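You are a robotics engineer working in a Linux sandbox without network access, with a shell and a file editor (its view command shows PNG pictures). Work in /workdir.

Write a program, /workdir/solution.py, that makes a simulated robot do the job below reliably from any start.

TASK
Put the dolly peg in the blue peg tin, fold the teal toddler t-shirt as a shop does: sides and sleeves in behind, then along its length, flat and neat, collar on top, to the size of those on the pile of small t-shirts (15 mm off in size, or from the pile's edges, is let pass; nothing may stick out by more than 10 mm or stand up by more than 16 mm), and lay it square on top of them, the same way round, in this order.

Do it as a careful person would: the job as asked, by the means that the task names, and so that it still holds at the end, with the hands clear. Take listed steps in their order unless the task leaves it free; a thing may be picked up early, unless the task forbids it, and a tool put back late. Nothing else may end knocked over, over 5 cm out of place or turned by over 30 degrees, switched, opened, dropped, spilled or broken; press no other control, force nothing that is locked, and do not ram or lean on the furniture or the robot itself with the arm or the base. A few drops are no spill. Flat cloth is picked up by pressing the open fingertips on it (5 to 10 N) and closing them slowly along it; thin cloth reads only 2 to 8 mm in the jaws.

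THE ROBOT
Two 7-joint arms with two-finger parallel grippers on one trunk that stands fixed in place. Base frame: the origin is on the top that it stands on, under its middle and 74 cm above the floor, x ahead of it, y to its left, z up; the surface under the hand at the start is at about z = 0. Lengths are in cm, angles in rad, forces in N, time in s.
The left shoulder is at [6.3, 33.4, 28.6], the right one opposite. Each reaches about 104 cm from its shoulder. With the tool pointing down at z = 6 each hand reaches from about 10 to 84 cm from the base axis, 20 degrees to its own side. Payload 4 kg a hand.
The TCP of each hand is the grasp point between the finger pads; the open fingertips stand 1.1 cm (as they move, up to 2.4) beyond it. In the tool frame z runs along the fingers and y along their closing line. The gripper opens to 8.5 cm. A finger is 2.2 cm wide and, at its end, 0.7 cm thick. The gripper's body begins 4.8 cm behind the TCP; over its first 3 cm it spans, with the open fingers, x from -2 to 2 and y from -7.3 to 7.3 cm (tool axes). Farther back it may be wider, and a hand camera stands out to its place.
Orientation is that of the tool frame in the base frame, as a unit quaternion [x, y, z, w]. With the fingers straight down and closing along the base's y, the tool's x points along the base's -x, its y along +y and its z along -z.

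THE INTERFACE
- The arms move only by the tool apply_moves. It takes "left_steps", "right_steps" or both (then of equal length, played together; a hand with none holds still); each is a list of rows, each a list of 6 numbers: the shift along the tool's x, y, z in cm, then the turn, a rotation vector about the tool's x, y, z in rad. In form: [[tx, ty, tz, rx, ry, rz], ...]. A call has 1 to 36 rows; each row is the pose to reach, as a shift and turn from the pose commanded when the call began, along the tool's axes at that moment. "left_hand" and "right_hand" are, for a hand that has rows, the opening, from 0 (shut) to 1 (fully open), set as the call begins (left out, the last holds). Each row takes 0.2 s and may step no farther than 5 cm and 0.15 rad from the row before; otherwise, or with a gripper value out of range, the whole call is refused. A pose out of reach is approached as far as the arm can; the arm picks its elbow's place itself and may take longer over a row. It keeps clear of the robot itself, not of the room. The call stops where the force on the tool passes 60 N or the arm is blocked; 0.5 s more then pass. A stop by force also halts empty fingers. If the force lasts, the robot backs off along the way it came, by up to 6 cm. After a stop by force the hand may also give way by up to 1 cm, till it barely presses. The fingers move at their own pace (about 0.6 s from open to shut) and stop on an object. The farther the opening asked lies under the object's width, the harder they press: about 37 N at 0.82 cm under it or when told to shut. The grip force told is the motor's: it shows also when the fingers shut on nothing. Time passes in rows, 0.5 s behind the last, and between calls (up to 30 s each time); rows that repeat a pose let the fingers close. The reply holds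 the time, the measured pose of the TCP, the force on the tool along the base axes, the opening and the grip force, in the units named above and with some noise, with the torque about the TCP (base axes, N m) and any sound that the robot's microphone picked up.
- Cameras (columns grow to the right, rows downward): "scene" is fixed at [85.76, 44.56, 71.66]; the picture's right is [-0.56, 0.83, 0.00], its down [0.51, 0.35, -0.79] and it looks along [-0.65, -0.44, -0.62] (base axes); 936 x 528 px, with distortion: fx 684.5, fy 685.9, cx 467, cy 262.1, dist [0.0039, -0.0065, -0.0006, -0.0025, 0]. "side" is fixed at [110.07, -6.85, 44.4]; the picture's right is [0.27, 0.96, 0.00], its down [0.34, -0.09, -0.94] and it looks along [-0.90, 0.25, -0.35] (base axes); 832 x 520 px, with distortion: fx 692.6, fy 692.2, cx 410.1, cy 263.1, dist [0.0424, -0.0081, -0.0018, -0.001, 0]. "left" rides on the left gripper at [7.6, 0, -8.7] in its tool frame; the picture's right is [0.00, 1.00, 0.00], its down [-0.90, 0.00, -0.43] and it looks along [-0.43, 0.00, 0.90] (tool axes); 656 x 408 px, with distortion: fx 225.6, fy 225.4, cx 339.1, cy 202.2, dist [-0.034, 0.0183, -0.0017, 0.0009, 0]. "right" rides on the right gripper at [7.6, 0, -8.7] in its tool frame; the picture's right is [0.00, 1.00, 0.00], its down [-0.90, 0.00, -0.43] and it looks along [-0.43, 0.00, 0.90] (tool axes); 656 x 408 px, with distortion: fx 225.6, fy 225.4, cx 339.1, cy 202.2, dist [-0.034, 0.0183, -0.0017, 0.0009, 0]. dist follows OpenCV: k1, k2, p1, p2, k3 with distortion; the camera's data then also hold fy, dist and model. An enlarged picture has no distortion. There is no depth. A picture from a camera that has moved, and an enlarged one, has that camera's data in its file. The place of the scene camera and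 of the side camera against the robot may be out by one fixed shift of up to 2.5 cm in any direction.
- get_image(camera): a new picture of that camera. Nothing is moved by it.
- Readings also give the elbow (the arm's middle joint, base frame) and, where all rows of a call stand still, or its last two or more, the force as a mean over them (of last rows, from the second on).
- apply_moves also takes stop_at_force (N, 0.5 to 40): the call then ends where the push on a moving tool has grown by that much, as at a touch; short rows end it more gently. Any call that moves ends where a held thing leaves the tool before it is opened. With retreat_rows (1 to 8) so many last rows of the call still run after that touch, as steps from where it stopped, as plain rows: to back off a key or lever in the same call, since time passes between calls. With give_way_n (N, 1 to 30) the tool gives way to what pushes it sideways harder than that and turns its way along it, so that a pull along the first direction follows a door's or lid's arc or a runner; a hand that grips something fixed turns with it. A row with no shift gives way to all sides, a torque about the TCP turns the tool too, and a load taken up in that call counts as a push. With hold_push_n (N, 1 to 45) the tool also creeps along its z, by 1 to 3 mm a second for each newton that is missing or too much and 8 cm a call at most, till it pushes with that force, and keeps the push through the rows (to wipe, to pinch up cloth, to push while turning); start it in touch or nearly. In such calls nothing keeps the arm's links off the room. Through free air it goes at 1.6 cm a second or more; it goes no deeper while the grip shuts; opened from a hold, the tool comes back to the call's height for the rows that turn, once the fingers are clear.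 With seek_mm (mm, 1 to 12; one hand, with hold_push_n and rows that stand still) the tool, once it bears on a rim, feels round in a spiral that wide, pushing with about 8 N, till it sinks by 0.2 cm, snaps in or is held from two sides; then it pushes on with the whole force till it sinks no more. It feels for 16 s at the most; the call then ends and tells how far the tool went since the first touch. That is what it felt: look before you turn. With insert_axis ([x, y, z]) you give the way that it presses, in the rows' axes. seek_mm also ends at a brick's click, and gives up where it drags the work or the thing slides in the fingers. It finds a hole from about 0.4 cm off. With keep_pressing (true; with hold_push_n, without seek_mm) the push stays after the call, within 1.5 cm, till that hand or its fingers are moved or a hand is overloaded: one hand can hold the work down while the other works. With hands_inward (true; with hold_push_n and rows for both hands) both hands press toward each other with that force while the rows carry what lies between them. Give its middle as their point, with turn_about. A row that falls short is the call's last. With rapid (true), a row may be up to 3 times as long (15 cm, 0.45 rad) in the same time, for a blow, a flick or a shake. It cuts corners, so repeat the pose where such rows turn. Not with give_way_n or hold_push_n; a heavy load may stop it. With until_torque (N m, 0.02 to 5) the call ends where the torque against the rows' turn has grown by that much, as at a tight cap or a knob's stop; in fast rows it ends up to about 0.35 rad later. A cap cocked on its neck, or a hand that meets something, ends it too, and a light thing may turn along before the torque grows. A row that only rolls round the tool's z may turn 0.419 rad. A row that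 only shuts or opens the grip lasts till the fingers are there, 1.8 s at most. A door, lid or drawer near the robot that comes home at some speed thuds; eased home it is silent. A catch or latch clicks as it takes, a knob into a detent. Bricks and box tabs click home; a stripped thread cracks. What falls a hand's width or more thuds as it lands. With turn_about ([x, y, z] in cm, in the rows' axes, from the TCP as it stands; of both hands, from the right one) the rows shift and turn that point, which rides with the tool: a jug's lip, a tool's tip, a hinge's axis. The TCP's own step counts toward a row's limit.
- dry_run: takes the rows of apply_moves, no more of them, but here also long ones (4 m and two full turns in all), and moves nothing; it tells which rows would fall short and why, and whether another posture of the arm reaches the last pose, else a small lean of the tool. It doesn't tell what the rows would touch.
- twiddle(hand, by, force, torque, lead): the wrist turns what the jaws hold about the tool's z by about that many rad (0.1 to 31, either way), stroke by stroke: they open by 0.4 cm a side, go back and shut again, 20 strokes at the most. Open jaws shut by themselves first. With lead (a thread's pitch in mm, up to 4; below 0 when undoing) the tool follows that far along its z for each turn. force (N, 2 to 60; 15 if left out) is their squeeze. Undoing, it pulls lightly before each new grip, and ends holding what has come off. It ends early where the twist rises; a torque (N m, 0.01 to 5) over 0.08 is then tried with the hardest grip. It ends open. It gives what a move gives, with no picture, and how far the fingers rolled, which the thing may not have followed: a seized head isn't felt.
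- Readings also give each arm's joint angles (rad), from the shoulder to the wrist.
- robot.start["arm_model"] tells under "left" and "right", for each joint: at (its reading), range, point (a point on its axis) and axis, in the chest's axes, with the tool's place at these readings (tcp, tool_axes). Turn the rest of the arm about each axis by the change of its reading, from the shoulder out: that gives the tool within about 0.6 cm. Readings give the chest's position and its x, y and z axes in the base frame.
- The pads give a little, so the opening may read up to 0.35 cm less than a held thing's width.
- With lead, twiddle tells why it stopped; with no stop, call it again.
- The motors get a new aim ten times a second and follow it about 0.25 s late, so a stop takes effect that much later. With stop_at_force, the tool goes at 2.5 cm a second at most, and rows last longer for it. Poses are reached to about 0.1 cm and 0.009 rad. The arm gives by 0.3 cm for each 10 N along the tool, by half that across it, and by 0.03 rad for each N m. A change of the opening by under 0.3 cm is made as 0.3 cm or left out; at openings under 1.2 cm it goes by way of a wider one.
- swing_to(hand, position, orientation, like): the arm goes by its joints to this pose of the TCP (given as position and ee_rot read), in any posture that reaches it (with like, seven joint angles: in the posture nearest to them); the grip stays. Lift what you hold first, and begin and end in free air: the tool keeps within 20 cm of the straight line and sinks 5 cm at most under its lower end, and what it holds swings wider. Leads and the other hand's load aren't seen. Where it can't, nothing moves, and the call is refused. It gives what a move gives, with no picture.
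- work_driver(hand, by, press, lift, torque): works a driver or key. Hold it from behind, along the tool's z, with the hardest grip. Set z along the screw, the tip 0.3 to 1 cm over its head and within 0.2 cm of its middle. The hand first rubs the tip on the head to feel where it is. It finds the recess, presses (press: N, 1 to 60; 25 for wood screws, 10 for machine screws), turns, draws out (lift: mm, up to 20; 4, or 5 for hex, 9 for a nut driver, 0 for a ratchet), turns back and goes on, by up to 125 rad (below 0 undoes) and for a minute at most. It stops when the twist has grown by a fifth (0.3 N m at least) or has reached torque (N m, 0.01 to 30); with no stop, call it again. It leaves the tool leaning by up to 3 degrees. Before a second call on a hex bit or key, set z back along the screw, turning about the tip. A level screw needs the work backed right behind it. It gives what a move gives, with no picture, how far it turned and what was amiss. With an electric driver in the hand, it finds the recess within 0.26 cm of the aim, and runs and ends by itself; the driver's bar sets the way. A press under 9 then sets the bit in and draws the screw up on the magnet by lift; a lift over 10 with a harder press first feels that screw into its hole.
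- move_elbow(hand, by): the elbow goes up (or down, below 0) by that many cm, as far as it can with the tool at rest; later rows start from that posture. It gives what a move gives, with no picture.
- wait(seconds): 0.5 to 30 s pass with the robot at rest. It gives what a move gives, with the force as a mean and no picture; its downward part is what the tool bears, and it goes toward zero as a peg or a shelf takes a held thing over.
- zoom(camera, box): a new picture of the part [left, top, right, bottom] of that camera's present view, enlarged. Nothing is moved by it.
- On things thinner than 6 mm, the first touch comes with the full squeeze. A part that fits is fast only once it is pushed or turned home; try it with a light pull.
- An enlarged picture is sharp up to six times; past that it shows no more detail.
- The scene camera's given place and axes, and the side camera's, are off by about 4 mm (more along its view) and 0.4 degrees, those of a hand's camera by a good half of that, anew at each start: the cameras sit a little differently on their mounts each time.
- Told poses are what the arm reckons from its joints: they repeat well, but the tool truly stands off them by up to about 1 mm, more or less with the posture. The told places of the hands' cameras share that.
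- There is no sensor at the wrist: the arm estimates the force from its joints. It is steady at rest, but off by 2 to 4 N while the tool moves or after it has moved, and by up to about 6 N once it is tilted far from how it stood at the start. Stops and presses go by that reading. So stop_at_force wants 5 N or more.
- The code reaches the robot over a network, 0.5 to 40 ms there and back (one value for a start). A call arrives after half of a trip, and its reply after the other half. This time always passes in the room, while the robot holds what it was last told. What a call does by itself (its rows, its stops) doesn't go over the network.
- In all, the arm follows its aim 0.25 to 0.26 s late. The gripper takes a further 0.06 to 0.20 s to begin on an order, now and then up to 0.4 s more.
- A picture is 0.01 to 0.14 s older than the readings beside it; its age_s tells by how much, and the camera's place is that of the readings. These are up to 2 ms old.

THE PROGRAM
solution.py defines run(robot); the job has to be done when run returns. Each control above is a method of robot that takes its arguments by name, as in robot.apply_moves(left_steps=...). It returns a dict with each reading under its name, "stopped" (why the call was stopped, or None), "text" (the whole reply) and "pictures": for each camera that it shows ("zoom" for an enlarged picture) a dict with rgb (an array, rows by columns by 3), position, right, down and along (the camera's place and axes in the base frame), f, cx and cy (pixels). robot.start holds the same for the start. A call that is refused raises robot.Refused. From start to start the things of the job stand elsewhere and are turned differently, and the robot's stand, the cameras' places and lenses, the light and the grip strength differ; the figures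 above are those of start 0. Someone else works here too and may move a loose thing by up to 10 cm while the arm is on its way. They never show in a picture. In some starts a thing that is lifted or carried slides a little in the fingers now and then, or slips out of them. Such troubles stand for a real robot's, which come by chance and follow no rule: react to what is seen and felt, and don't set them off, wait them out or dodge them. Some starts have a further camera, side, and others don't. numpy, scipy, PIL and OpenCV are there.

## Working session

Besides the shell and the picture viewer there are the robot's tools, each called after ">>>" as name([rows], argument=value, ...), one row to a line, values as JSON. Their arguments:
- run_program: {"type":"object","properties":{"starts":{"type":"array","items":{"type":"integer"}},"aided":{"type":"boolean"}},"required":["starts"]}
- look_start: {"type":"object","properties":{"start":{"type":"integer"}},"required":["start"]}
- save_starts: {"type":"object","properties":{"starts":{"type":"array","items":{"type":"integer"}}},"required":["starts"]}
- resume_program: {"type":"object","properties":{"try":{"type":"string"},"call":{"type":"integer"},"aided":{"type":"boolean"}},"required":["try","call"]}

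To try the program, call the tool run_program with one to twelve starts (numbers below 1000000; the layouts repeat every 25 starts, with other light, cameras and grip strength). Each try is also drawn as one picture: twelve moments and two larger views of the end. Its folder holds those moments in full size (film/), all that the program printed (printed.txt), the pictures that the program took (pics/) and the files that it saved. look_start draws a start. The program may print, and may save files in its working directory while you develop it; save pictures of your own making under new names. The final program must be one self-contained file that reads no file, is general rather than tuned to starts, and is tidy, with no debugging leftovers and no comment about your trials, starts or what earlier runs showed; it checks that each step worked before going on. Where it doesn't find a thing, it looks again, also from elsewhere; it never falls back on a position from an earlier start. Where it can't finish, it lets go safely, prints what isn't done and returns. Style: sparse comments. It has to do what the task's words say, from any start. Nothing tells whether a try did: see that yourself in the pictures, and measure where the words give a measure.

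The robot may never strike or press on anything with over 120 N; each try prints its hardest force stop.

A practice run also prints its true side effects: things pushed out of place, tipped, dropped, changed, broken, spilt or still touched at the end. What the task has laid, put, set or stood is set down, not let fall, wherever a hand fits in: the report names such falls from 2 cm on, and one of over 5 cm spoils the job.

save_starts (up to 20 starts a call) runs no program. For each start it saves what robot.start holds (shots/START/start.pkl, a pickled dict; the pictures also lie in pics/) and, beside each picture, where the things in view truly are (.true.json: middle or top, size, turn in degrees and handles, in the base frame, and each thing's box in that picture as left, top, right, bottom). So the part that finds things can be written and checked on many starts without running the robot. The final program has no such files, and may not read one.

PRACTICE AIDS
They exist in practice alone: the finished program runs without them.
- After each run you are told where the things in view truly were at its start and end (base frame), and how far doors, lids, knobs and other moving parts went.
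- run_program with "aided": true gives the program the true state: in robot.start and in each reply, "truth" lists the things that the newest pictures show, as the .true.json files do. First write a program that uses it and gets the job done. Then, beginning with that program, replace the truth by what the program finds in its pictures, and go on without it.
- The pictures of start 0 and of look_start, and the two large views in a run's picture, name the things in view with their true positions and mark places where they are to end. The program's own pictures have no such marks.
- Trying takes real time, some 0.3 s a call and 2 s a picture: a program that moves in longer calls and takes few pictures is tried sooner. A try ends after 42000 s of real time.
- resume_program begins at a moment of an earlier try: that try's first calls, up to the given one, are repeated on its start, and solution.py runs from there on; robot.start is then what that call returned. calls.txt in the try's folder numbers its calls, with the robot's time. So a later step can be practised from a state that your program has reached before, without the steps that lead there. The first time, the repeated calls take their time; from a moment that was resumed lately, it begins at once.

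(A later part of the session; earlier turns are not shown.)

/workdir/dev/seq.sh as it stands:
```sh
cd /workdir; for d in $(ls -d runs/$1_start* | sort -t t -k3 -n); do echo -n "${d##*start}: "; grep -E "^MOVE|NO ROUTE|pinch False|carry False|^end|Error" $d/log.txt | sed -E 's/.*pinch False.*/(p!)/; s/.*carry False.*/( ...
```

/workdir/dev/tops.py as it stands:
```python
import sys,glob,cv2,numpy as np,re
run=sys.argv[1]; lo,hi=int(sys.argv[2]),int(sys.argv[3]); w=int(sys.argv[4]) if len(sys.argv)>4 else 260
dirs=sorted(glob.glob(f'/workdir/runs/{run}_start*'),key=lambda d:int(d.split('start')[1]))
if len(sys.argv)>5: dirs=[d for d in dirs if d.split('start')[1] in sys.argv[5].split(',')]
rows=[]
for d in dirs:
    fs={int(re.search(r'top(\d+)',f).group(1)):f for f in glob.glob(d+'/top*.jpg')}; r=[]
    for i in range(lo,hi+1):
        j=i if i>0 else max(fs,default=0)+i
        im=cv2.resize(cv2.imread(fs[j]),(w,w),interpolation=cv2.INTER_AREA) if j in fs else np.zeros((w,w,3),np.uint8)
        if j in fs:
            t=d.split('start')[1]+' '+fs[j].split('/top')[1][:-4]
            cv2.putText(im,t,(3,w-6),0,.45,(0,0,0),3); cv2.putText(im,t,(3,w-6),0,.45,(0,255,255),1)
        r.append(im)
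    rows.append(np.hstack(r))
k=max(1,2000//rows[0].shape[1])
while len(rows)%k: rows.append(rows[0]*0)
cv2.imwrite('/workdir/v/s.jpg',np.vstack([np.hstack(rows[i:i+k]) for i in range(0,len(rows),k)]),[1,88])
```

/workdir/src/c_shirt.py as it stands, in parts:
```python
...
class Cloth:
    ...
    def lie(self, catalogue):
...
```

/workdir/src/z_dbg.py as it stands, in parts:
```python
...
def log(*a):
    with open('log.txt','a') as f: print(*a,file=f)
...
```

>>> run_program(starts=[402,409,412,418,422,424,427,434,437,443,447,449], aided=true)

```text
start 402: the program ran to its end; ended at 358 s after 191 calls; force stops 0; side effects: none; picture: runs/027_start402/film.png
truly, at the start (base frame, cm): dolly peg middle [44.8, -16.9, 0.8], turned -115.0 degrees; peg tin top [59.0, -24.9, 0.4], turned -72.0 degrees; teal toddler t-shirt middle [37.8, -0.4, 2.3], its own corners (two of the hem, then the upper outer ends) [[28.7, -0.1, 0.2], [34.0, -7.5, 1.5], [41.0, -10.3, 1.1], [36.9, 10.3, 0.1]], the middle of its top edge [47.4, -6.3, 1.5], 24% lying open; blue peg tin middle [59.0, -24.9, 1.8], turned -72.0 degrees; folded red t-shirt middle [21.6, -17.6, 3.0], turned -91.0 degrees; folded cream t-shirt middle [22.2, -18.3, 1.0], turned -93.0 degrees
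truly, at the end (base frame, cm): dolly peg middle [59.0, -25.8, 1.2], turned -72.0 degrees; peg tin top [59.0, -24.9, 0.4], turned -72.0 degrees; teal toddler t-shirt middle [20.3, -17.6, 5.1], its own corners (two of the hem, then the upper outer ends) [[30.8, -12.3, 4.4], [26.8, -26.5, 4.8], [22.5, -16.8, 4.5], [23.9, -23.6, 5.7]], the middle of its top edge [30.9, -16.3, 4.2], 30% lying open; blue peg tin middle [59.0, -24.9, 1.8], turned -72.0 degrees
truly, parts that move: brown carton right top flap turns from 90 (shut) to 0 (open) degrees: -0 at the start, -0 to -0 on the way, -0 at the end; brown carton back top flap turns from 90 (shut) to 0 (open) degrees: 0 at the start, 0 to 0 on the way, 0 at the end; brown carton back bottom flap turns from 90 (shut) to 0 (open) degrees: 0 at the start, 0 to 0 on the way, 0 at the end; brown carton right bottom flap turns from 90 (shut) to 0 (open) degrees: -0 at the start, -0 to -0 on the way, -0 at the end; brown carton back wall turns from 90 (shut) to 0 (open) degrees: 178 at the start, 178 to 178 on the way, 178 at the end
The peg is in the tin and the t-shirt lies folded on the pile.

start 409: the program ran to its end; ended at 473 s after 195 calls; force stops 0; side effects: none; picture: runs/027_start409/film.png
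truly, at the start (base frame, cm): dolly peg middle [37.0, -20.4, 0.8], turned -100.0 degrees; peg tin top [54.0, -18.1, 0.4], turned 110.0 degrees; teal toddler t-shirt middle [21.4, 3.5, 2.3], its own corners (two of the hem, then the upper outer ends) [[12.8, 0.7, 0.2], [20.3, -4.5, 1.5], [27.8, -4.7, 1.1], [17.0, 13.3, 0.1]], the middle of its top edge [32.4, 1.2, 1.5], 24% lying open; blue peg tin middle [54.0, -18.1, 1.8], turned 110.0 degrees; folded red t-shirt middle [18.7, -15.8, 3.0], turned -79.0 degrees; folded cream t-shirt middle [19.4, -16.0, 1.0], turned -82.0 degrees
truly, at the end (base frame, cm): dolly peg middle [54.2, -18.7, 1.2], turned -71.0 degrees; peg tin top [54.2, -18.4, 0.4], turned 109.0 degrees; teal toddler t-shirt middle [40.3, 7.4, 0.7], its own corners (two of the hem, then the upper outer ends) [[30.3, 7.3, 1.2], [43.5, -16.2, 1.4], [20.7, 0.5, 0.4], [54.9, 26.9, 1.2]], the middle of its top edge [34.3, 20.2, 0.2], 62% lying open; blue peg tin middle [54.2, -18.4, 1.8], turned 109.0 degrees
truly, parts that move: brown carton back top flap turns from 90 (shut) to 0 (open) degrees: 0 at the start, 0 to 0 on the way, 0 at the end; brown carton right wall turns from 90 (shut) to 0 (open) degrees: 2 at the start, 2 to 2 on the way, 2 at the end; brown carton back wall turns from 90 (shut) to 0 (open) degrees: 178 at the start, 178 to 178 on the way, 178 at the end; brown carton right bottom flap turns from 90 (shut) to 0 (open) degrees: -0 at the start, -0 to -0 on the way, -0 at the end; brown carton front top flap turns from 90 (shut) to 0 (open) degrees: 0 at the start, 0 to 0 on the way, 0 at the end; brown carton back bottom flap turns from 90 (shut) to 0 (open) degrees: 0 at the start, 0 to 0 on the way, 0 at the end
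Not finished (dev limit): the t-shirt is not neatly folded on the pile.

start 412: the program ran to its end; ended at 584 s after 279 calls; force stops 0; side effects: none; picture: runs/027_start412/film.png
truly, at the start (base frame, cm): dolly peg middle [47.3, -39.7, 0.8], turned -67.0 degrees; peg tin top [59.9, -29.5, 0.4], turned -115.0 degrees; teal toddler t-shirt middle [38.8, -4.7, 2.3], its own corners (two of the hem, then the upper outer ends) [[30.9, -9.2, 0.2], [39.3, -12.7, 1.5], [46.7, -11.5, 1.1], [32.5, 4.0, 0.1]], the middle of its top edge [50.1, -4.8, 1.5], 24% lying open; folded red t-shirt middle [29.1, -31.1, 3.0], turned -59.0 degrees; folded cream t-shirt middle [29.8, -31.5, 1.0], turned -61.0 degrees; blue peg tin middle [59.9, -29.5, 1.8], turned -115.0 degrees
truly, at the end (base frame, cm): dolly peg middle [60.2, -29.7, 1.2], turned -115.0 degrees; peg tin top [59.9, -29.5, 0.4], turned -115.0 degrees; teal toddler t-shirt middle [36.9, 0.9, 0.6], its own corners (two of the hem, then the upper outer ends) [[57.0, 1.8, 0.4], [53.8, -8.7, 0.7], [30.4, 4.6, 2.2], [26.8, 0.3, 0.5]], the middle of its top edge [19.3, 2.8, 0.3], 57% lying open; folded red t-shirt middle [29.1, -31.0, 3.0], turned -59.0 degrees; folded cream t-shirt middle [29.8, -31.4, 1.0], turned -61.0 degrees; blue peg tin middle [59.9, -29.5, 1.8], turned -115.0 degrees
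truly, parts that move: brown carton back top flap turns from 90 (shut) to 0 (open) degrees: 0 at the start, 0 to 0 on the way, 0 at the end; brown carton right top flap turns from 90 (shut) to 0 (open) degrees: -0 at the start, -0 to -0 on the way, -0 at the end; brown carton back wall turns from 90 (shut) to 0 (open) degrees: 178 at the start, 178 to 178 on the way, 178 at the end; brown carton right wall turns from 90 (shut) to 0 (open) degrees: 2 at the start, 2 to 2 on the way, 2 at the end; brown carton right bottom flap turns from 90 (shut) to 0 (open) degrees: -0 at the start, -0 to -0 on the way, -0 at the end; brown carton back bottom flap turns from 90 (shut) to 0 (open) degrees: 0 at the start, 0 to 0 on the way, 0 at the end; brown carton front top flap turns from 90 (shut) to 0 (open) degrees: 0 at the start, 0 to 0 on the way, 0 at the end; brown carton left top flap turns from 90 (shut) to 0 (open) degrees: 0 at the start, 0 to 0 on the way, 0 at the end
Not finished (dev limit): the t-shirt is not neatly folded on the pile.

start 418: the program ran to its end; ended at 478 s after 196 calls; force stops 0; side effects: none; picture: runs/027_start418/film.png
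truly, at the start (base frame, cm): dolly peg middle [42.1, -27.7, 0.8], turned -107.0 degrees; peg tin top [60.9, -19.9, 0.4], turned 65.0 degrees; teal toddler t-shirt middle [41.7, 5.1, 2.3], its own corners (two of the hem, then the upper outer ends) [[32.8, 3.5, 0.2], [39.5, -2.7, 1.5], [46.9, -4.0, 1.1], [38.7, 15.4, 0.1]], the middle of its top edge [52.3, 1.3, 1.5], 24% lying open; blue peg tin middle [60.9, -19.9, 1.8], turned 65.0 degrees; folded red t-shirt middle [25.2, -23.6, 3.0], turned -109.0 degrees; folded cream t-shirt middle [25.3, -24.5, 1.0], turned -111.0 degrees; green tape gun middle [37.9, 44.2, 2.9], turned 5.0 degrees
truly, at the end (base frame, cm): dolly peg middle [60.7, -19.9, 1.2], turned -115.0 degrees; peg tin top [60.9, -19.9, 0.4], turned 65.0 degrees; teal toddler t-shirt middle [40.0, -3.5, 1.7], its own corners (two of the hem, then the upper outer ends) [[44.0, 2.1, 0.2], [33.0, 6.7, 0.1], [31.0, 8.5, 0.6], [43.0, -20.1, 2.1]], the middle of its top edge [41.3, -8.9, 1.0], 35% lying open; green tape gun middle [37.9, 44.2, 2.9], turned 5.0 degrees; brown carton right top flap middle [43.0, 63.0, 0.4], turned to -0.0 degrees (shut 90.0, open 0.0); brown carton back top flap middle [43.4, 66.5, 1.1], turned to 0.0 degrees (shut 90.0, open 0.0); brown carton right wall middle [34.5, 63.0, 0.4], turned to 2.0 degrees (shut 90.0, open 0.0); brown carton back wall middle [34.5, 66.5, 1.1], turned to 178.0 degrees (shut 90.0, open 0.0); brown carton right bottom flap middle [26.0, 63.0, 0.4], turned to -0.0 degrees (shut 90.0, open 0.0); brown carton back bottom flap middle [25.6, 66.5, 1.1], turned to 0.0 degrees (shut 90.0, open 0.0); brown carton front top flap middle [43.4, 81.5, 0.2], turned to 0.0 degrees (shut 90.0, open 0.0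); brown carton left top flap middle [43.0, 85.0, 0.8], turned to 0.0 degrees (shut 90.0, open 0.0)
truly, parts that move: brown carton right top flap turns from 90 (shut) to 0 (open) degrees: -0 at the start, -0 to -0 on the way, -0 at the end; brown carton back top flap turns from 90 (shut) to 0 (open) degrees: 0 at the start, 0 to 0 on the way, 0 at the end; brown carton right wall turns from 90 (shut) to 0 (open) degrees: 2 at the start, 2 to 2 on the way, 2 at the end; brown carton back wall turns from 90 (shut) to 0 (open) degrees: 178 at the start, 178 to 178 on the way, 178 at the end; brown carton right bottom flap turns from 90 (shut) to 0 (open) degrees: -0 at the start, -0 to -0 on the way, -0 at the end; brown carton back bottom flap turns from 90 (shut) to 0 (open) degrees: 0 at the start, 0 to 0 on the way, 0 at the end; brown carton front top flap turns from 90 (shut) to 0 (open) degrees: 0 at the start, 0 to 0 on the way, 0 at the end; brown carton left top flap turns from 90 (shut) to 0 (open) degrees: 0 at the start, 0 to 0 on the way, 0 at the end
Not finished (dev limit): the t-shirt is not neatly folded on the pile.

start 422: the program ran to its end; ended at 457 s after 219 calls; force stops 0; side effects: none; picture: runs/027_start422/film.png
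truly, at the start (base frame, cm): dolly peg middle [45.1, -41.7, 0.8], turned -78.0 degrees; peg tin top [48.9, -27.7, 0.4], turned -93.0 degrees; teal toddler t-shirt middle [34.9, -8.0, 2.3], its own corners (two of the hem, then the upper outer ends) [[26.0, -10.0, 0.2], [33.0, -15.9, 1.5], [40.4, -16.8, 1.1], [31.4, 2.1, 0.1]], the middle of its top edge [45.6, -11.4, 1.5], 24% lying open; folded red t-shirt middle [25.8, -36.1, 3.0], turned -94.0 degrees; folded cream t-shirt middle [26.3, -36.8, 1.0], turned -96.0 degrees; blue peg tin middle [48.9, -27.7, 1.8], turned -93.0 degrees
truly, at the end (base frame, cm): dolly peg middle [49.1, -28.5, 1.2], turned -92.0 degrees; peg tin top [48.9, -27.7, 0.4], turned -93.0 degrees; teal toddler t-shirt middle [40.4, -2.2, 0.6], its own corners (two of the hem, then the upper outer ends) [[60.5, 1.3, 1.5], [58.8, -6.5, 1.8], [30.1, 1.5, 0.9], [32.5, -8.1, 1.9]], the middle of its top edge [22.9, 0.6, 0.2], 55% lying open; brown carton back top flap middle [38.4, 56.5, 1.1], turned to 0.0 degrees (shut 90.0, open 0.0); brown carton right top flap middle [38.0, 53.0, 0.4], turned to -0.0 degrees (shut 90.0, open 0.0); green tape gun middle [32.9, 34.2, 2.9], turned 5.0 degrees; brown carton back wall middle [29.5, 56.5, 1.1], turned to 178.0 degrees (shut 90.0, open 0.0); brown carton right wall middle [29.5, 53.0, 0.4], turned to 2.0 degrees (shut 90.0, open 0.0); brown carton front top flap middle [38.4, 71.5, 0.2], turned to 0.0 degrees (shut 90.0, open 0.0); brown carton left top flap middle [38.0, 75.0, 0.8], turned to 0.0 degrees (shut 90.0, open 0.0); brown carton right bottom flap middle [21.0, 53.0, 0.4], turned to -0.0 degrees (shut 90.0, open 0.0); brown carton back bottom flap middle [20.6, 56.5, 1.1], turned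 to 0.0 degrees (shut 90.0, open 0.0); brown carton left wall middle [29.5, 75.0, 0.8], turned to 2.0 degrees (shut 90.0, open 0.0); brown carton left bottom flap middle [21.0, 75.0, 0.8], turned to 0.0 degrees (shut 90.0, open 0.0)
truly, parts that move: brown carton back top flap turns from 90 (shut) to 0 (open) degrees: 0 at the start, 0 to 0 on the way, 0 at the end; brown carton right top flap turns from 90 (shut) to 0 (open) degrees: -0 at the start, -0 to -0 on the way, -0 at the end; brown carton back wall turns from 90 (shut) to 0 (open) degrees: 178 at the start, 178 to 178 on the way, 178 at the end; brown carton right wall turns from 90 (shut) to 0 (open) degrees: 2 at the start, 2 to 2 on the way, 2 at the end; brown carton front top flap turns from 90 (shut) to 0 (open) degrees: 0 at the start, 0 to 0 on the way, 0 at the end; brown carton left top flap turns from 90 (shut) to 0 (open) degrees: 0 at the start, 0 to 0 on the way, 0 at the end; brown carton right bottom flap turns from 90 (shut) to 0 (open) degrees: -0 at the start, -0 to -0 on the way, -0 at the end; brown carton back bottom flap turns from 90 (shut) to 0 (open) degrees: 0 at the start, 0 to 0 on the way, 0 at the end
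Not finished (dev limit): the t-shirt is not neatly folded on the pile.

start 424: the program ran to its end; ended at 493 s after 236 calls; force stops 0; side effects: none; picture: runs/027_start424/film.png
truly, at the start (base frame, cm): dolly peg middle [46.0, -41.2, 0.8], turned -105.0 degrees; peg tin top [57.6, -29.2, 0.4], turned -126.0 degrees; teal toddler t-shirt middle [38.6, -4.1, 2.3], its own corners (two of the hem, then the upper outer ends) [[29.5, -3.7, 0.2], [34.8, -11.2, 1.5], [41.8, -14.0, 1.1], [37.8, 6.7, 0.1]], the middle of its top edge [48.1, -10.0, 1.5], 24% lying open; blue peg tin middle [57.6, -29.2, 1.8], turned -126.0 degrees; folded red t-shirt middle [28.3, -29.4, 3.0], turned -61.0 degrees; folded cream t-shirt middle [29.0, -29.6, 1.0], turned -64.0 degrees
truly, at the end (base frame, cm): dolly peg middle [57.9, -29.8, 1.2], turned -126.0 degrees; peg tin top [57.6, -29.2, 0.4], turned -126.0 degrees; teal toddler t-shirt middle [25.4, -30.9, 5.0], its own corners (two of the hem, then the upper outer ends) [[30.4, -20.6, 4.4], [35.5, -31.8, 4.6], [25.7, -26.8, 4.8], [28.1, -33.7, 5.6]], the middle of its top edge [33.9, -24.8, 4.2], 30% lying open; brown carton back top flap middle [43.4, 56.5, 1.1], turned to 0.0 degrees (shut 90.0, open 0.0); brown carton right top flap middle [43.0, 53.0, 0.4], turned to -0.0 degrees (shut 90.0, open 0.0); brown carton back wall middle [34.5, 56.5, 1.1], turned to 178.0 degrees (shut 90.0, open 0.0); brown carton right wall middle [34.5, 53.0, 0.4], turned to 2.0 degrees (shut 90.0, open 0.0); green tape gun middle [37.9, 34.2, 2.9], turned 5.0 degrees; brown carton right bottom flap middle [26.0, 53.0, 0.4], turned to -0.0 degrees (shut 90.0, open 0.0); brown carton back bottom flap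 middle [25.6, 56.5, 1.1], turned to 0.0 degrees (shut 90.0, open 0.0); brown carton front top flap middle [43.4, 71.5, 0.2], turned to 0.0 degrees (shut 90.0, open 0.0); brown carton left top flap middle [43.0, 75.0, 0.8], turned to 0.0 degrees (shut 90.0, open 0.0); brown carton left wall middle [34.5, 75.0, 0.8], turned to 2.0 degrees (shut 90.0, open 0.0); brown carton front bottom flap middle [25.6, 71.5, 0.2], turned to 0.0 degrees (shut 90.0, open 0.0); brown carton left bottom flap middle [26.0, 75.0, 0.8], turned to 0.0 degrees (shut 90.0, open 0.0)
truly, parts that move: brown carton back top flap turns from 90 (shut) to 0 (open) degrees: 0 at the start, 0 to 0 on the way, 0 at the end; brown carton right top flap turns from 90 (shut) to 0 (open) degrees: -0 at the start, -0 to -0 on the way, -0 at the end; brown carton back wall turns from 90 (shut) to 0 (open) degrees: 178 at the start, 178 to 178 on the way, 178 at the end; brown carton right wall turns from 90 (shut) to 0 (open) degrees: 2 at the start, 2 to 2 on the way, 2 at the end; brown carton right bottom flap turns from 90 (shut) to 0 (open) degrees: -0 at the start, -0 to -0 on the way, -0 at the end; brown carton back bottom flap turns from 90 (shut) to 0 (open) degrees: 0 at the start, 0 to 0 on the way, 0 at the end; brown carton front top flap turns from 90 (shut) to 0 (open) degrees: 0 at the start, 0 to 0 on the way, 0 at the end; brown carton left top flap turns from 90 (shut) to 0 (open) degrees: 0 at the start, 0 to 0 on the way, 0 at the end
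The peg is in the tin and the t-shirt lies folded on the pile.

start 427: the program ran to its end; ended at 363 s after 188 calls; force stops 0; side effects: none; picture: runs/027_start427/film.png
truly, at the start (base frame, cm): dolly peg middle [44.8, -16.9, 0.8], turned -115.0 degrees; peg tin top [59.0, -24.9, 0.4], turned -72.0 degrees; teal toddler t-shirt middle [37.8, -0.4, 2.3], its own corners (two of the hem, then the upper outer ends) [[28.7, -0.1, 0.2], [34.0, -7.5, 1.5], [41.0, -10.3, 1.1], [36.9, 10.3, 0.1]], the middle of its top edge [47.4, -6.3, 1.5], 24% lying open; blue peg tin middle [59.0, -24.9, 1.8], turned -72.0 degrees; folded red t-shirt middle [21.6, -17.6, 3.0], turned -91.0 degrees; folded cream t-shirt middle [22.2, -18.3, 1.0], turned -93.0 degrees; green tape gun middle [37.9, 44.2, 2.9], turned 5.0 degrees
truly, at the end (base frame, cm): dolly peg middle [59.3, -25.0, 1.2], turned -72.0 degrees; peg tin top [59.0, -24.9, 0.4], turned -72.0 degrees; teal toddler t-shirt middle [37.5, 4.7, 0.3], its own corners (two of the hem, then the upper outer ends) [[42.4, -18.9, 0.9], [60.6, -0.3, 1.3], [46.6, 27.1, 1.1], [14.8, -4.2, 0.3]], the middle of its top edge [25.6, 17.2, 0.2], 100% lying open; blue peg tin middle [59.0, -24.9, 1.8], turned -72.0 degrees
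truly, parts that move: brown carton right top flap turns from 90 (shut) to 0 (open) degrees: -0 at the start, -0 to -0 on the way, -0 at the end; brown carton back top flap turns from 90 (shut) to 0 (open) degrees: 0 at the start, 0 to 0 on the way, 0 at the end; brown carton right wall turns from 90 (shut) to 0 (open) degrees: 2 at the start, 2 to 2 on the way, 2 at the end; brown carton back wall turns from 90 (shut) to 0 (open) degrees: 178 at the start, 178 to 178 on the way, 178 at the end; brown carton right bottom flap turns from 90 (shut) to 0 (open) degrees: -0 at the start, -0 to -0 on the way, -0 at the end; brown carton back bottom flap turns from 90 (shut) to 0 (open) degrees: 0 at the start, 0 to 0 on the way, 0 at the end; brown carton front top flap turns from 90 (shut) to 0 (open) degrees: 0 at the start, 0 to 0 on the way, 0 at the end; brown carton left top flap turns from 90 (shut) to 0 (open) degrees: 0 at the start, 0 to 0 on the way, 0 at the end
Not finished (dev limit): the t-shirt is not neatly folded on the pile.

start 434: the program ran to its end; ended at 594 s after 289 calls; force stops 0; side effects: none; picture: runs/027_start434/film.png
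truly, at the start (base frame, cm): dolly peg middle [37.0, -20.4, 0.8], turned -100.0 degrees; peg tin top [54.0, -18.1, 0.4], turned 110.0 degrees; teal toddler t-shirt middle [21.4, 3.5, 2.3], its own corners (two of the hem, then the upper outer ends) [[12.8, 0.7, 0.2], [20.3, -4.5, 1.5], [27.8, -4.7, 1.1], [17.0, 13.3, 0.1]], the middle of its top edge [32.4, 1.2, 1.5], 24% lying open; blue peg tin middle [54.0, -18.1, 1.8], turned 110.0 degrees; folded red t-shirt middle [18.7, -15.8, 3.0], turned -79.0 degrees; folded cream t-shirt middle [19.4, -16.0, 1.0], turned -82.0 degrees; green tape gun middle [27.9, 44.2, 2.9], turned 5.0 degrees
truly, at the end (base frame, cm): dolly peg middle [54.3, -18.8, 1.2], turned -70.0 degrees; peg tin top [54.0, -18.1, 0.4], turned 110.0 degrees; teal toddler t-shirt middle [12.5, -15.4, 4.4], its own corners (two of the hem, then the upper outer ends) [[20.3, -7.2, 4.9], [22.1, -18.5, 4.9], [14.6, -11.6, 4.5], [14.6, -18.5, 5.4]], the middle of its top edge [22.2, -14.9, 4.4], 27% lying open; blue peg tin middle [54.0, -18.1, 1.8], turned 110.0 degrees
truly, parts that move: brown carton right top flap turns from 90 (shut) to 0 (open) degrees: -0 at the start, -0 to -0 on the way, -0 at the end; brown carton back top flap turns from 90 (shut) to 0 (open) degrees: 0 at the start, 0 to 0 on the way, 0 at the end; brown carton right wall turns from 90 (shut) to 0 (open) degrees: 2 at the start, 2 to 2 on the way, 2 at the end; brown carton back wall turns from 90 (shut) to 0 (open) degrees: 178 at the start, 178 to 178 on the way, 178 at the end; brown carton front top flap turns from 90 (shut) to 0 (open) degrees: 0 at the start, 0 to 0 on the way, 0 at the end; brown carton back bottom flap turns from 90 (shut) to 0 (open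) degrees: 0 at the start, 0 to 0 on the way, 0 at the end; brown carton right bottom flap turns from 90 (shut) to 0 (open) degrees: -0 at the start, -0 to -0 on the way, -0 at the end
Not finished (dev limit): the t-shirt is not neatly folded on the pile.

start 437: the program ran to its end; ended at 481 s after 236 calls; force stops 0; side effects: none; picture: runs/027_start437/film.png
truly, at the start (base frame, cm): dolly peg middle [47.3, -39.7, 0.8], turned -67.0 degrees; peg tin top [59.9, -29.5, 0.4], turned -115.0 degrees; teal toddler t-shirt middle [38.8, -4.7, 2.3], its own corners (two of the hem, then the upper outer ends) [[30.9, -9.2, 0.2], [39.3, -12.7, 1.5], [46.7, -11.5, 1.1], [32.5, 4.0, 0.1]], the middle of its top edge [50.1, -4.8, 1.5], 24% lying open; folded red t-shirt middle [29.1, -31.1, 3.0], turned -59.0 degrees; folded cream t-shirt middle [29.8, -31.5, 1.0], turned -61.0 degrees; blue peg tin middle [59.9, -29.5, 1.8], turned -115.0 degrees
truly, at the end (base frame, cm): dolly peg middle [59.7, -29.6, 1.2], turned -115.0 degrees; peg tin top [59.9, -29.5, 0.4], turned -115.0 degrees; teal toddler t-shirt middle [26.6, -33.1, 5.1], its own corners (two of the hem, then the upper outer ends) [[28.5, -22.5, 4.8], [34.8, -36.4, 4.2], [28.8, -27.2, 4.9], [29.2, -34.2, 6.1]], the middle of its top edge [36.9, -27.9, 4.2], 31% lying open; brown carton back top flap middle [43.4, 56.5, 1.1], turned to 0.0 degrees (shut 90.0, open 0.0); brown carton right top flap middle [43.0, 53.0, 0.4], turned to -0.0 degrees (shut 90.0, open 0.0); brown carton back wall middle [34.5, 56.5, 1.1], turned to 178.0 degrees (shut 90.0, open 0.0); brown carton right wall middle [34.5, 53.0, 0.4], turned to 2.0 degrees (shut 90.0, open 0.0); green tape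 gun middle [37.9, 34.2, 2.9], turned 5.0 degrees; brown carton right bottom flap middle [26.0, 53.0, 0.4], turned to -0.0 degrees (shut 90.0, open 0.0); brown carton back bottom flap middle [25.6, 56.5, 1.1], turned to 0.0 degrees (shut 90.0, open 0.0); brown carton front top flap middle [43.4, 71.5, 0.2], turned to 0.0 degrees (shut 90.0, open 0.0); brown carton left top flap middle [43.0, 75.0, 0.8], turned to 0.0 degrees (shut 90.0, open 0.0); brown carton left wall middle [34.5, 75.0, 0.8], turned to 2.0 degrees (shut 90.0, open 0.0); brown carton left bottom flap middle [26.0, 75.0, 0.8], turned to 0.0 degrees (shut 90.0, open 0.0)
truly, parts that move: brown carton back top flap turns from 90 (shut) to 0 (open) degrees: 0 at the start, 0 to 0 on the way, 0 at the end; brown carton right top flap turns from 90 (shut) to 0 (open) degrees: -0 at the start, -0 to -0 on the way, -0 at the end; brown carton back wall turns from 90 (shut) to 0 (open) degrees: 178 at the start, 178 to 178 on the way, 178 at the end; brown carton right wall turns from 90 (shut) to 0 (open) degrees: 2 at the start, 2 to 2 on the way, 2 at the end; brown carton right bottom flap turns from 90 (shut) to 0 (open) degrees: -0 at the start, -0 to -0 on the way, -0 at the end; brown carton back bottom flap turns from 90 (shut) to 0 (open) degrees: 0 at the start, 0 to 0 on the way, 0 at the end; brown carton front top flap turns from 90 (shut) to 0 (open) degrees: 0 at the start, 0 to 0 on the way, 0 at the end; brown carton left top flap turns from 90 (shut) to 0 (open) degrees: 0 at the start, 0 to 0 on the way, 0 at the end
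The peg is in the tin and the t-shirt lies folded on the pile.

start 443: the program ran to its end; ended at 422 s after 207 calls; force stops 0; side effects: none; picture: runs/027_start443/film.png
truly, at the start (base frame, cm): dolly peg middle [42.1, -27.7, 0.8], turned -107.0 degrees; peg tin top [60.9, -19.9, 0.4], turned 65.0 degrees; teal toddler t-shirt middle [41.7, 5.1, 2.3], its own corners (two of the hem, then the upper outer ends) [[32.8, 3.5, 0.2], [39.5, -2.7, 1.5], [46.9, -4.0, 1.1], [38.7, 15.4, 0.1]], the middle of its top edge [52.3, 1.3, 1.5], 24% lying open; folded red t-shirt middle [25.2, -23.6, 3.0], turned -109.0 degrees; folded cream t-shirt middle [25.3, -24.5, 1.0], turned -111.0 degrees; blue peg tin middle [60.9, -19.9, 1.8], turned 65.0 degrees; green tape gun middle [37.9, 44.2, 2.9], turned 5.0 degrees
truly, at the end (base frame, cm): dolly peg middle [61.3, -20.0, 1.2], turned -115.0 degrees; peg tin top [60.9, -19.9, 0.4], turned 65.0 degrees; teal toddler t-shirt middle [22.5, -22.9, 5.0], its own corners (two of the hem, then the upper outer ends) [[34.1, -17.6, 4.8], [28.8, -31.0, 4.4], [25.9, -20.2, 4.6], [22.9, -25.6, 5.1]], the middle of its top edge [32.5, -24.8, 4.2], 29% lying open; folded red t-shirt middle [25.4, -24.3, 3.0], turned -106.0 degrees; folded cream t-shirt middle [25.5, -25.0, 1.0], turned -109.0 degrees; blue peg tin middle [60.9, -19.9, 1.8], turned 65.0 degrees
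truly, parts that move: brown carton right top flap turns from 90 (shut) to 0 (open) degrees: -0 at the start, -0 to -0 on the way, -0 at the end; brown carton back top flap turns from 90 (shut) to 0 (open) degrees: 0 at the start, 0 to 0 on the way, 0 at the end; brown carton back wall turns from 90 (shut) to 0 (open) degrees: 178 at the start, 178 to 178 on the way, 178 at the end; brown carton right bottom flap turns from 90 (shut) to 0 (open) degrees: -0 at the start, -0 to -0 on the way, -0 at the end; brown carton back bottom flap turns from 90 (shut) to 0 (open) degrees: 0 at the start, 0 to 0 on the way, 0 at the end; brown carton front top flap turns from 90 (shut) to 0 (open) degrees: 0 at the start, 0 to 0 on the way, 0 at the end; brown carton left top flap turns from 90 (shut) to 0 (open) degrees: 0 at the start, 0 to 0 on the way, 0 at the end; brown carton right wall turns from 90 (shut) to 0 (open) degrees: 2 at the start, 2 to 2 on the way, 2 at the end
The peg is in the tin and the t-shirt lies folded on the pile.

start 447: the program ran to its end; ended at 509 s after 224 calls; force stops 0; side effects: none; picture: runs/027_start447/film.png
truly, at the start (base frame, cm): dolly peg middle [45.1, -41.7, 0.8], turned -78.0 degrees; peg tin top [48.9, -27.7, 0.4], turned -93.0 degrees; teal toddler t-shirt middle [34.9, -8.0, 2.3], its own corners (two of the hem, then the upper outer ends) [[26.0, -10.0, 0.2], [33.0, -15.9, 1.5], [40.4, -16.8, 1.1], [31.4, 2.1, 0.1]], the middle of its top edge [45.6, -11.4, 1.5], 24% lying open; folded red t-shirt middle [25.8, -36.1, 3.0], turned -94.0 degrees; blue peg tin middle [48.9, -27.7, 1.8], turned -93.0 degrees; folded cream t-shirt middle [26.3, -36.8, 1.0], turned -96.0 degrees
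truly, at the end (base frame, cm): dolly peg middle [48.8, -27.8, 1.2], turned -93.0 degrees; peg tin top [48.9, -27.7, 0.4], turned -93.0 degrees; teal toddler t-shirt middle [40.6, -3.0, 0.6], its own corners (two of the hem, then the upper outer ends) [[36.0, 5.5, 0.7], [63.9, 5.8, 1.0], [35.5, 17.5, 0.6], [31.0, -25.6, 0.9]], the middle of its top edge [25.7, -4.5, 0.2], 65% lying open; brown carton back top flap middle [38.4, 56.5, 1.1], turned to 0.0 degrees (shut 90.0, open 0.0); green tape gun middle [32.9, 34.2, 2.9], turned 5.0 degrees; brown carton back wall middle [29.5, 56.5, 1.1], turned to 178.0 degrees (shut 90.0, open 0.0); brown carton right wall middle [29.5, 53.0, 0.4], turned to 2.0 degrees (shut 90.0, open 0.0); brown carton front top flap middle [38.4, 71.5, 0.2], turned to 0.0 degrees (shut 90.0, open 0.0); brown carton left top flap middle [38.0, 75.0, 0.8], turned to 0.0 degrees (shut 90.0, open 0.0); brown carton right bottom flap middle [21.0, 53.0, 0.4], turned to -0.0 degrees (shut 90.0, open 0.0); brown carton back bottom flap middle [20.6, 56.5, 1.1], turned to 0.0 degrees (shut 90.0, open 0.0); brown carton left wall middle [29.5, 75.0, 0.8], turned to 2.0 degrees (shut 90.0, open 0.0); brown carton left bottom flap middle [21.0, 75.0, 0.8], turned to 0.0 degrees (shut 90.0, open 0.0)
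truly, parts that move: brown carton back top flap turns from 90 (shut) to 0 (open) degrees: 0 at the start, 0 to 0 on the way, 0 at the end; brown carton right top flap turns from 90 (shut) to 0 (open) degrees: -0 at the start, -0 to -0 on the way, -0 at the end; brown carton back wall turns from 90 (shut) to 0 (open) degrees: 178 at the start, 178 to 178 on the way, 178 at the end; brown carton right wall turns from 90 (shut) to 0 (open) degrees: 2 at the start, 2 to 2 on the way, 2 at the end; brown carton front top flap turns from 90 (shut) to 0 (open) degrees: 0 at the start, 0 to 0 on the way, 0 at the end; brown carton left top flap turns from 90 (shut) to 0 (open) degrees: 0 at the start, 0 to 0 on the way, 0 at the end; brown carton right bottom flap turns from 90 (shut) to 0 (open) degrees: -0 at the start, -0 to -0 on the way, -0 at the end; brown carton back bottom flap turns from 90 (shut) to 0 (open) degrees: 0 at the start, 0 to 0 on the way, 0 at the end
Not finished (dev limit): the t-shirt is not neatly folded on the pile.

start 449: the program ran to its end; ended at 456 s after 203 calls; force stops 0; side effects: none; picture: runs/027_start449/film.png
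truly, at the start (base frame, cm): dolly peg middle [46.0, -41.2, 0.8], turned -105.0 degrees; peg tin top [57.6, -29.2, 0.4], turned -126.0 degrees; teal toddler t-shirt middle [38.6, -4.1, 2.3], its own corners (two of the hem, then the upper outer ends) [[29.5, -3.7, 0.2], [34.8, -11.2, 1.5], [41.8, -14.0, 1.1], [37.8, 6.7, 0.1]], the middle of its top edge [48.1, -10.0, 1.5], 24% lying open; folded red t-shirt middle [28.3, -29.4, 3.0], turned -61.0 degrees; folded cream t-shirt middle [29.0, -29.6, 1.0], turned -64.0 degrees; blue peg tin middle [57.6, -29.2, 1.8], turned -126.0 degrees
truly, at the end (base frame, cm): dolly peg middle [57.5, -29.1, 1.2], turned -127.0 degrees; peg tin top [57.6, -29.2, 0.4], turned -126.0 degrees; teal toddler t-shirt middle [33.3, 2.5, 0.7], its own corners (two of the hem, then the upper outer ends) [[54.8, 1.6, 2.0], [50.2, -5.6, 1.7], [24.8, 8.1, 2.4], [24.3, 1.9, 1.6]], the middle of its top edge [16.7, 7.9, 0.2], 57% lying open; brown carton back top flap middle [43.4, 56.5, 1.1], turned to 0.0 degrees (shut 90.0, open 0.0); brown carton right top flap middle [43.0, 53.0, 0.4], turned to -0.0 degrees (shut 90.0, open 0.0); brown carton back wall middle [34.5, 56.5, 1.1], turned to 178.0 degrees (shut 90.0, open 0.0); brown carton right wall middle [34.5, 53.0, 0.4], turned to 2.0 degrees (shut 90.0, open 0.0); green tape gun middle [37.9, 34.2, 2.9], turned 5.0 degrees; brown carton right bottom flap middle [26.0, 53.0, 0.4], turned to -0.0 degrees (shut 90.0, open 0.0); brown carton back bottom flap middle [25.6, 56.5, 1.1], turned to 0.0 degrees (shut 90.0, open 0.0); brown carton front top flap middle [43.4, 71.5, 0.2], turned to 0.0 degrees (shut 90.0, open 0.0); brown carton left top flap middle [43.0, 75.0, 0.8],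 turned to 0.0 degrees (shut 90.0, open 0.0); brown carton left wall middle [34.5, 75.0, 0.8], turned to 2.0 degrees (shut 90.0, open 0.0); brown carton left bottom flap middle [26.0, 75.0, 0.8], turned to 0.0 degrees (shut 90.0, open 0.0)
truly, parts that move: brown carton back top flap turns from 90 (shut) to 0 (open) degrees: 0 at the start, 0 to 0 on the way, 0 at the end; brown carton right top flap turns from 90 (shut) to 0 (open) degrees: -0 at the start, -0 to -0 on the way, -0 at the end; brown carton back wall turns from 90 (shut) to 0 (open) degrees: 178 at the start, 178 to 178 on the way, 178 at the end; brown carton right wall turns from 90 (shut) to 0 (open) degrees: 2 at the start, 2 to 2 on the way, 2 at the end; brown carton right bottom flap turns from 90 (shut) to 0 (open) degrees: -0 at the start, -0 to -0 on the way, -0 at the end; brown carton back bottom flap turns from 90 (shut) to 0 (open) degrees: 0 at the start, 0 to 0 on the way, 0 at the end; brown carton front top flap turns from 90 (shut) to 0 (open) degrees: 0 at the start, 0 to 0 on the way, 0 at the end; brown carton left top flap turns from 90 (shut) to 0 (open) degrees: 0 at the start, 0 to 0 on the way, 0 at the end
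Not finished (dev limit): the t-shirt is not neatly folded on the pile.
```

```bash
cd /workdir; sh dev/seq.sh 027 | cut -c1-140; python3 dev/tops.py 027 4 14 180
```

```text
402: kite hung cuffs open side strip packet stacked end 2138 The peg is in the tin and the t-shirt lies folded on the pil
409: kite hung cuffs open side strip (p!) strip NR side NR kite kite hung kite hung end 2657 Not finished (dev limit): the t-shirt is not ne
412: kite hung side strip packet (p!) packet (p!) packet (p!) packet (p!) packet (p!) packet (p!) packet (p!) end 2260 Not finished (dev lim
418: kite hung cuffs kite hung cuffs open side kite hung kite end 2901 Not finished (dev limit): the t-shirt is not neatly folded o
422: kite hung cuffs open open side (p!) side (p!) side (p!) side strip packet (p!) end 2108 Not finished (dev limit): the t-shirt is not ne
424: kite hung cuffs open open side strip packet stacked end 2649 The peg is in the tin and the t-shirt lies folded on the pil
427: kite hung cuffs open side (p!) side (p!) side (p!) side (p!) side (p!) side (p!) side (p!) end 1612 Not finished (dev limit): the t-shi
434: kite hung cuffs side strip packet NR open open side strip packet stacked end 2918 Not finished (dev limit): the t-shirt is not neatly f
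437: kite hung cuffs open side strip packet stacked end 2403 The peg is in the tin and the t-shirt lies folded on the pil
443: kite hung cuffs open open side strip packet stacked end 2424 The peg is in the tin and the t-shirt lies folded on the pil
447: kite hung cuffs open (p!) kite hung open side (p!) side (p!) side NR kite hung end 2381 Not finished (dev limit): the t-shirt is not ne
449: kite hung cuffs kite kite hung cuffs open side (p!) side strip end 2611 Not finished (dev limit): the t-shirt is not neatly folded o
```

View /workdir/v/s.jpg

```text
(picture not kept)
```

```bash
cd /workdir; cat > dev/stat.py <<'E'
import sys,glob,re,ast,numpy as np
run=sys.argv[1]; mode=sys.argv[2] if len(sys.argv)>2 else 'pm'
for d in sorted(glob.glob(f'/workdir/runs/{run}_start*'),key=lambda d:int(d.split('start')[1])):
    L=open(d+'/log.txt').read().split('\n'); print(d.split('start')[1],L[0][8:].replace("'",''))
    P=[];M=[];mv='';st=''
    for i,l in enumerate(L):
        if l.startswith('MOVE'): mv=l[5:]
        m=re.search(r' pinch (True|False) (\{.*?\})',l)
        if m and mv not in('kite','hung','cuffs'):
            q=ast.literal_eval(m.group(2)); w=dict(zip(('left','right'),re.findall(r' w([\d.]+) ',l))); F=dict(zip(('left','right'),re.findall(r'F\[[^\]]*, ([-\d.]+)\]',l)))
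            P.append(f"{mv[:3]}{'' if m.group(1)=='True' else '!'}"+'/'.join(f"{w[s]}" +(f"(l{np.hypot(*q[s][4:]):.2f} F{float(F[s]):.0f})" if 'F' in mode else '') for s in q))
        m=re.search(r'SEE \d+ (\w+)',l)
        if m:
            st=m.group(1); blk='\n'.join(L[i:i+6]); top=re.search(r'top ([\d.]+)',blk); top=top.group(1) if top else ''
            sz=re.search(r'size (\[.*?\]) ragged ([\d.]+)',blk); lie=re.search(r'crease ([-\d.]+) ([-\d.]+) misfit ([\d.]+)',blk)
            if st=='side': M.append(f'side {(float(lie.group(1))+90)%180-90:.0f}° {lie.group(2)} m{lie.group(3)} t{top}')
            if st in('strip','packet','stacked'): M.append(f'{st} {sz.group(1)} r{sz.group(2)} t{top}')
            if st=='stacked':
                c=np.array(ast.literal_eval(re.search(r'vs pile (\[\[.*\]\])',blk).group(1))); M[-1]+=f' off {c.mean(0).round(1).tolist()} max {np.abs(c).max()}'
        if 'thickness' in l: M.append('H'+re.sub(r' +(thickness|median) ','/',l))
    M=[m for i,m in enumerate(M) if i==0 or m!=M[i-1]]
    if 'p' in mode: print('   ',' '.join(P))
    if 'm' in mode: print('   ',' | '.join(M).replace(', ',','))
E
python3 dev/stat.py 027 pmF | cut -c1-700
```

```text
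402 {EDGE_INSET: 0.0, EDGE_LEAN: 0, LAY_PITCH: 0.1, PRESS_STRIP: False}
    ope0.15(l0.00 F4)/0.2(l0.00 F5) sid0.2(l0.00 F6)/0.15(l0.00 F0) str0.24(l0.00 F5)/0.15(l0.00 F1) pac0.27(l0.11 F7)/0.2(l0.07 F4) sta0.71(l0.09 F12)/0.88(l0.09 F10)
    side -0° 6.4 m0.35 t2.6 | strip [17.4,38.5] r0.9 t3.4 | packet [17.7,18.9] r0.2 t4.5 | stacked [17.6,19.3] r0.9 t9.0 off [0.5,0.5] max 0.6 | H/3.8/2.0 | H/2.5/1.5 | stacked [17.7,20.1] r0.8 t7.3 off [0.1,0.2] max 0.6
409 {EDGE_INSET: 0.6, EDGE_LEAN: 0, LAY_PITCH: 0.1, PRESS_STRIP: True}
    ope0.15(l0.00 F1)/0.24(l0.00 F4) sid0.28(l0.04 F4)/0.2(l0.01 F3) str!0.0(l0.40 F4)/0.15(l0.00 F1)
    side 5° 8.7 m0.24 t2.4 | side 5° 8.4 m0.31 t2.4
412 {EDGE_INSET: 0.0, EDGE_LEAN: 0.3, LAY_PITCH: 0.1, PRESS_STRIP: True}
    sid0.2(l0.30 F1)/0.16(l0.29 F3) str0.24(l0.30 F1)/0.16(l0.24 F2) pac!0.0(l0.27 F2)/0.0(l0.31 F2) pac!0.0(l0.27 F2)/0.16(l0.32 F4) pac!0.16(l0.27 F5)/0.0(l0.31 F1) pac!0.16(l0.27 F2)/0.0(l0.32 F2) pac!0.16(l0.27 F3)/0.0(l0.32 F2) pac!0.12(l0.28 F3)/0.0(l0.31 F2) pac!0.16(l0.30 F4)/0.0(l0.29 F1)
    side -3° 8.1 m0.54 t2.7 | strip [18.1,37.5] r1.4 t2.9 | strip [18.5,37.2] r1.5 t2.8 | strip [18.7,37.1] r0.9 t2.8 | strip [18.7,37.0] r1.2 t2.6 | strip [18.4,37.2] r1.4 t2.6 | strip [18.7,37.0] r1.3 t2.5 | strip [18.6,37.2] r1.0 t2.5 | strip [18.8,37.2] r1.4 t2.5 | strip [18.7,37.2] r0.9 t2.5 | strip [18.8,37.0] r1.1 t2.4 | strip [18.7,37.1] r0.8 t2.4 | strip [18.8,37.0] r1.0 t2.4 | strip [18.9,37.1] r0.9 t2.4 | strip [18.9,36.9] r1.0 t2.4 | strip [18.7,37.1] r0.8 t2.4 | strip [18.7,37.0] r0.9 t2.4
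418 {EDGE_INSET: 0.6, EDGE_LEAN: 0.3, LAY_PITCH: 0.1, PRESS_STRIP: False}
    ope0.17(l0.30 F2)/0.17(l0.30 F3) sid0.21(l0.30 F-0)/0.17(l0.30 F2)
    side -6° 8.9 m0.73 t3.2
422 {EDGE_INSET: 0.0, EDGE_LEAN: 0, LAY_PITCH: 0.4, PRESS_STRIP: True}
    ope0.17(l0.00 F6)/0.19(l0.00 F3) ope0.19(l0.06 F5)/0.19(l0.02 F6) sid!0.07(l0.01 F5)/0.19(l0.00 F4) sid!0.07(l0.00 F4)/0.19(l0.05 F2) sid!0.07(l0.02 F4)/0.24(l0.04 F3) sid0.19(l0.04 F4)/0.17(l0.04 F5) str0.19(l0.00 F5)/0.24(l0.00 F3) pac!0.05(l0.08 F5)/0.24(l0.08 F4)
    side 4° 9.5 m0.22 t1.9 | strip [16.9,39.1] r0.9 t2.6 | strip [17.3,38.7] r0.8 t2.2 | strip [17.4,38.8] r0.9 t2.2 | strip [17.6,38.7] r0.8 t2.2
424 {EDGE_INSET: 0.6, EDGE_LEAN: 0, LAY_PITCH: 0.4, PRESS_STRIP: True}
    ope0.2(l0.00 F5)/0.24(l0.00 F7) ope0.2(l0.03 F3)/0.24(l0.00 F12) sid0.2(l0.01 F5)/0.24(l0.01 F5) str0.2(l0.04 F5)/0.2(l0.00 F3) pac0.32(l0.00 F6)/0.27(l0.00 F11) sta0.77(l0.09 F12)/0.88(l0.10 F16)
    side 0° 7.9 m0.42 t2.5 | strip [17.7,38.6] r0.7 t3.0 | strip [18.0,38.3] r0.7 t2.9 | packet [18.0,19.8] r0.3 t3.6 | stacked [17.6,19.9] r0.6 t7.9 off [-0.4,-0.8] max 1.5 | H/3.6/2.1 | H/2.8/1.7 | H/2.2/1.5 | stacked [17.6,20.1] r0.6 t6.8 off [-0.1,-1.6] max 2.3
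427 {EDGE_INSET: 0.0, EDGE_LEAN: 0.3, LAY_PITCH: 0.4, PRESS_STRIP: False}
    ope0.16(l0.30 F0)/0.16(l0.29 F2) sid!0.0(l0.30 F1)/0.16(l0.24 F5) sid!0.0(l0.30 F1)/0.16(l0.24 F2) sid!0.0(l0.30 F2)/0.16(l0.25 F0) sid!0.0(l0.30 F1)/0.16(l0.26 F-0) sid!0.0(l0.30 F0)/0.16(l0.25 F1) sid!0.08(l0.22 F2)/0.11(l0.33 F-3) sid!0.0(l0.30 F1)/0.16(l0.25 F1)
    
434 {EDGE_INSET: 0.6, EDGE_LEAN: 0.3, LAY_PITCH: 0.4, PRESS_STRIP: True}
    sid0.21(l0.33 F-0)/0.21(l0.24 F1) str0.23(l0.30 F2)/0.21(l0.30 F3) ope0.23(l0.25 F5)/0.36(l0.30 F3) ope0.23(l0.25 F1)/0.31(l0.26 F6) sid0.21(l0.28 F2)/0.23(l0.31 F2) str0.23(l0.30 F1)/0.21(l0.30 F3) pac0.36(l0.18 F7)/0.31(l0.31 F5) sta0.81(l0.09 F13)/0.88(l0.10 F15)
    side 4° 10.4 m0.51 t3.1 | strip [17.4,38.4] r0.7 t3.9 | strip [18.0,38.2] r0.8 t3.9 | side 0° 8.9 m0.26 t2.4 | strip [17.7,39.1] r0.3 t2.9 | strip [18.0,39.0] r0.3 t2.8 | packet [18.2,19.1] r0.2 t3.7 | stacked [18.0,19.2] r0.6 t8.6 off [0.1,-1.4] max 1.6 | H/7.1/2.0 | H/2.9/1.9 | H/2.3/1.7 | stacked [18.0,16.9] r0.4 t6.5 off [-1.2,-3.6] max 5.0
437 {EDGE_INSET: 0.0, EDGE_LEAN: 0, LAY_PITCH: 0.7, PRESS_STRIP: True}
    ope0.16(l0.00 F5)/0.16(l0.00 F5) sid0.19(l0.04 F2)/0.16(l0.14 F2) str0.26(l0.01 F3)/0.16(l0.00 F4) pac0.16(l0.15 F4)/0.26(l0.04 F6) sta0.9(l0.10 F12)/0.9(l0.09 F9)
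    side 1° 9.1 m0.50 t2.4 | strip [17.1,39.2] r1.1 t4.0 | strip [17.5,38.5] r1.2 t4.0 | packet [17.1,19.7] r0.7 t7.2 | stacked [16.9,21.6] r0.5 t8.2 off [0.3,-0.0] max 1.3 | H/3.9/2.5 | H/3.0/2.0 | H/2.8/1.8 | H/2.5/1.8 | stacked [17.6,21.3] r0.5 t7.0 off [0.4,-0.8] max 1.8
443 {EDGE_INSET: 0.6, EDGE_LEAN: 0, LAY_PITCH: 0.7, PRESS_STRIP: False}
    ope0.24(l0.00 F2)/0.24(l0.04 F2) ope0.24(l0.02 F1)/0.2(l0.02 F4) sid0.2(l0.04 F3)/0.24(l0.00 F4) str0.2(l0.00 F6)/0.16(l0.00 F-0) pac0.32(l0.08 F6)/0.28(l0.12 F4) sta0.92(l0.09 F12)/0.84(l0.09 F12)
    side -0° 8.6 m0.48 t3.1 | strip [17.9,38.9] r0.4 t3.8 | packet [17.8,19.8] r0.4 t3.9 | stacked [17.8,19.4] r0.7 t7.9 off [-0.5,-1.4] max 1.8 | H/3.3/2.0 | H/2.2/1.5 | stacked [17.9,19.4] r0.7 t6.8 off [-0.7,-1.6] max 1.9
447 {EDGE_INSET: 0.0, EDGE_LEAN: 0.3, LAY_PITCH: 0.7, PRESS_STRIP: True}
    ope!0.0(l0.30 F0)/0.0(l0.29 F0) ope0.16(l0.30 F2)/0.16(l0.22 F3) sid!0.16(l0.23 F1)/0.0(l0.32 F-1) sid!0.0(l0.23 F1)/0.0(l0.32 F0)
    
449 {EDGE_INSET: 0.6, EDGE_LEAN: 0.3, LAY_PITCH: 0.7, PRESS_STRIP: True}
    ope0.16(l0.30 F3)/0.16(l0.29 F5) sid!0.0(l0.30 F0)/0.23(l0.23 F4) sid0.16(l0.30 F2)/0.21(l0.22 F4) str0.16(l0.30 F2)/0.16(l0.24 F4)
    side 3° 8.8 m0.27 t2.3 | strip [17.7,39.3] r0.9 t3.6 | strip [18.2,38.9] r1.3 t3.3
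```

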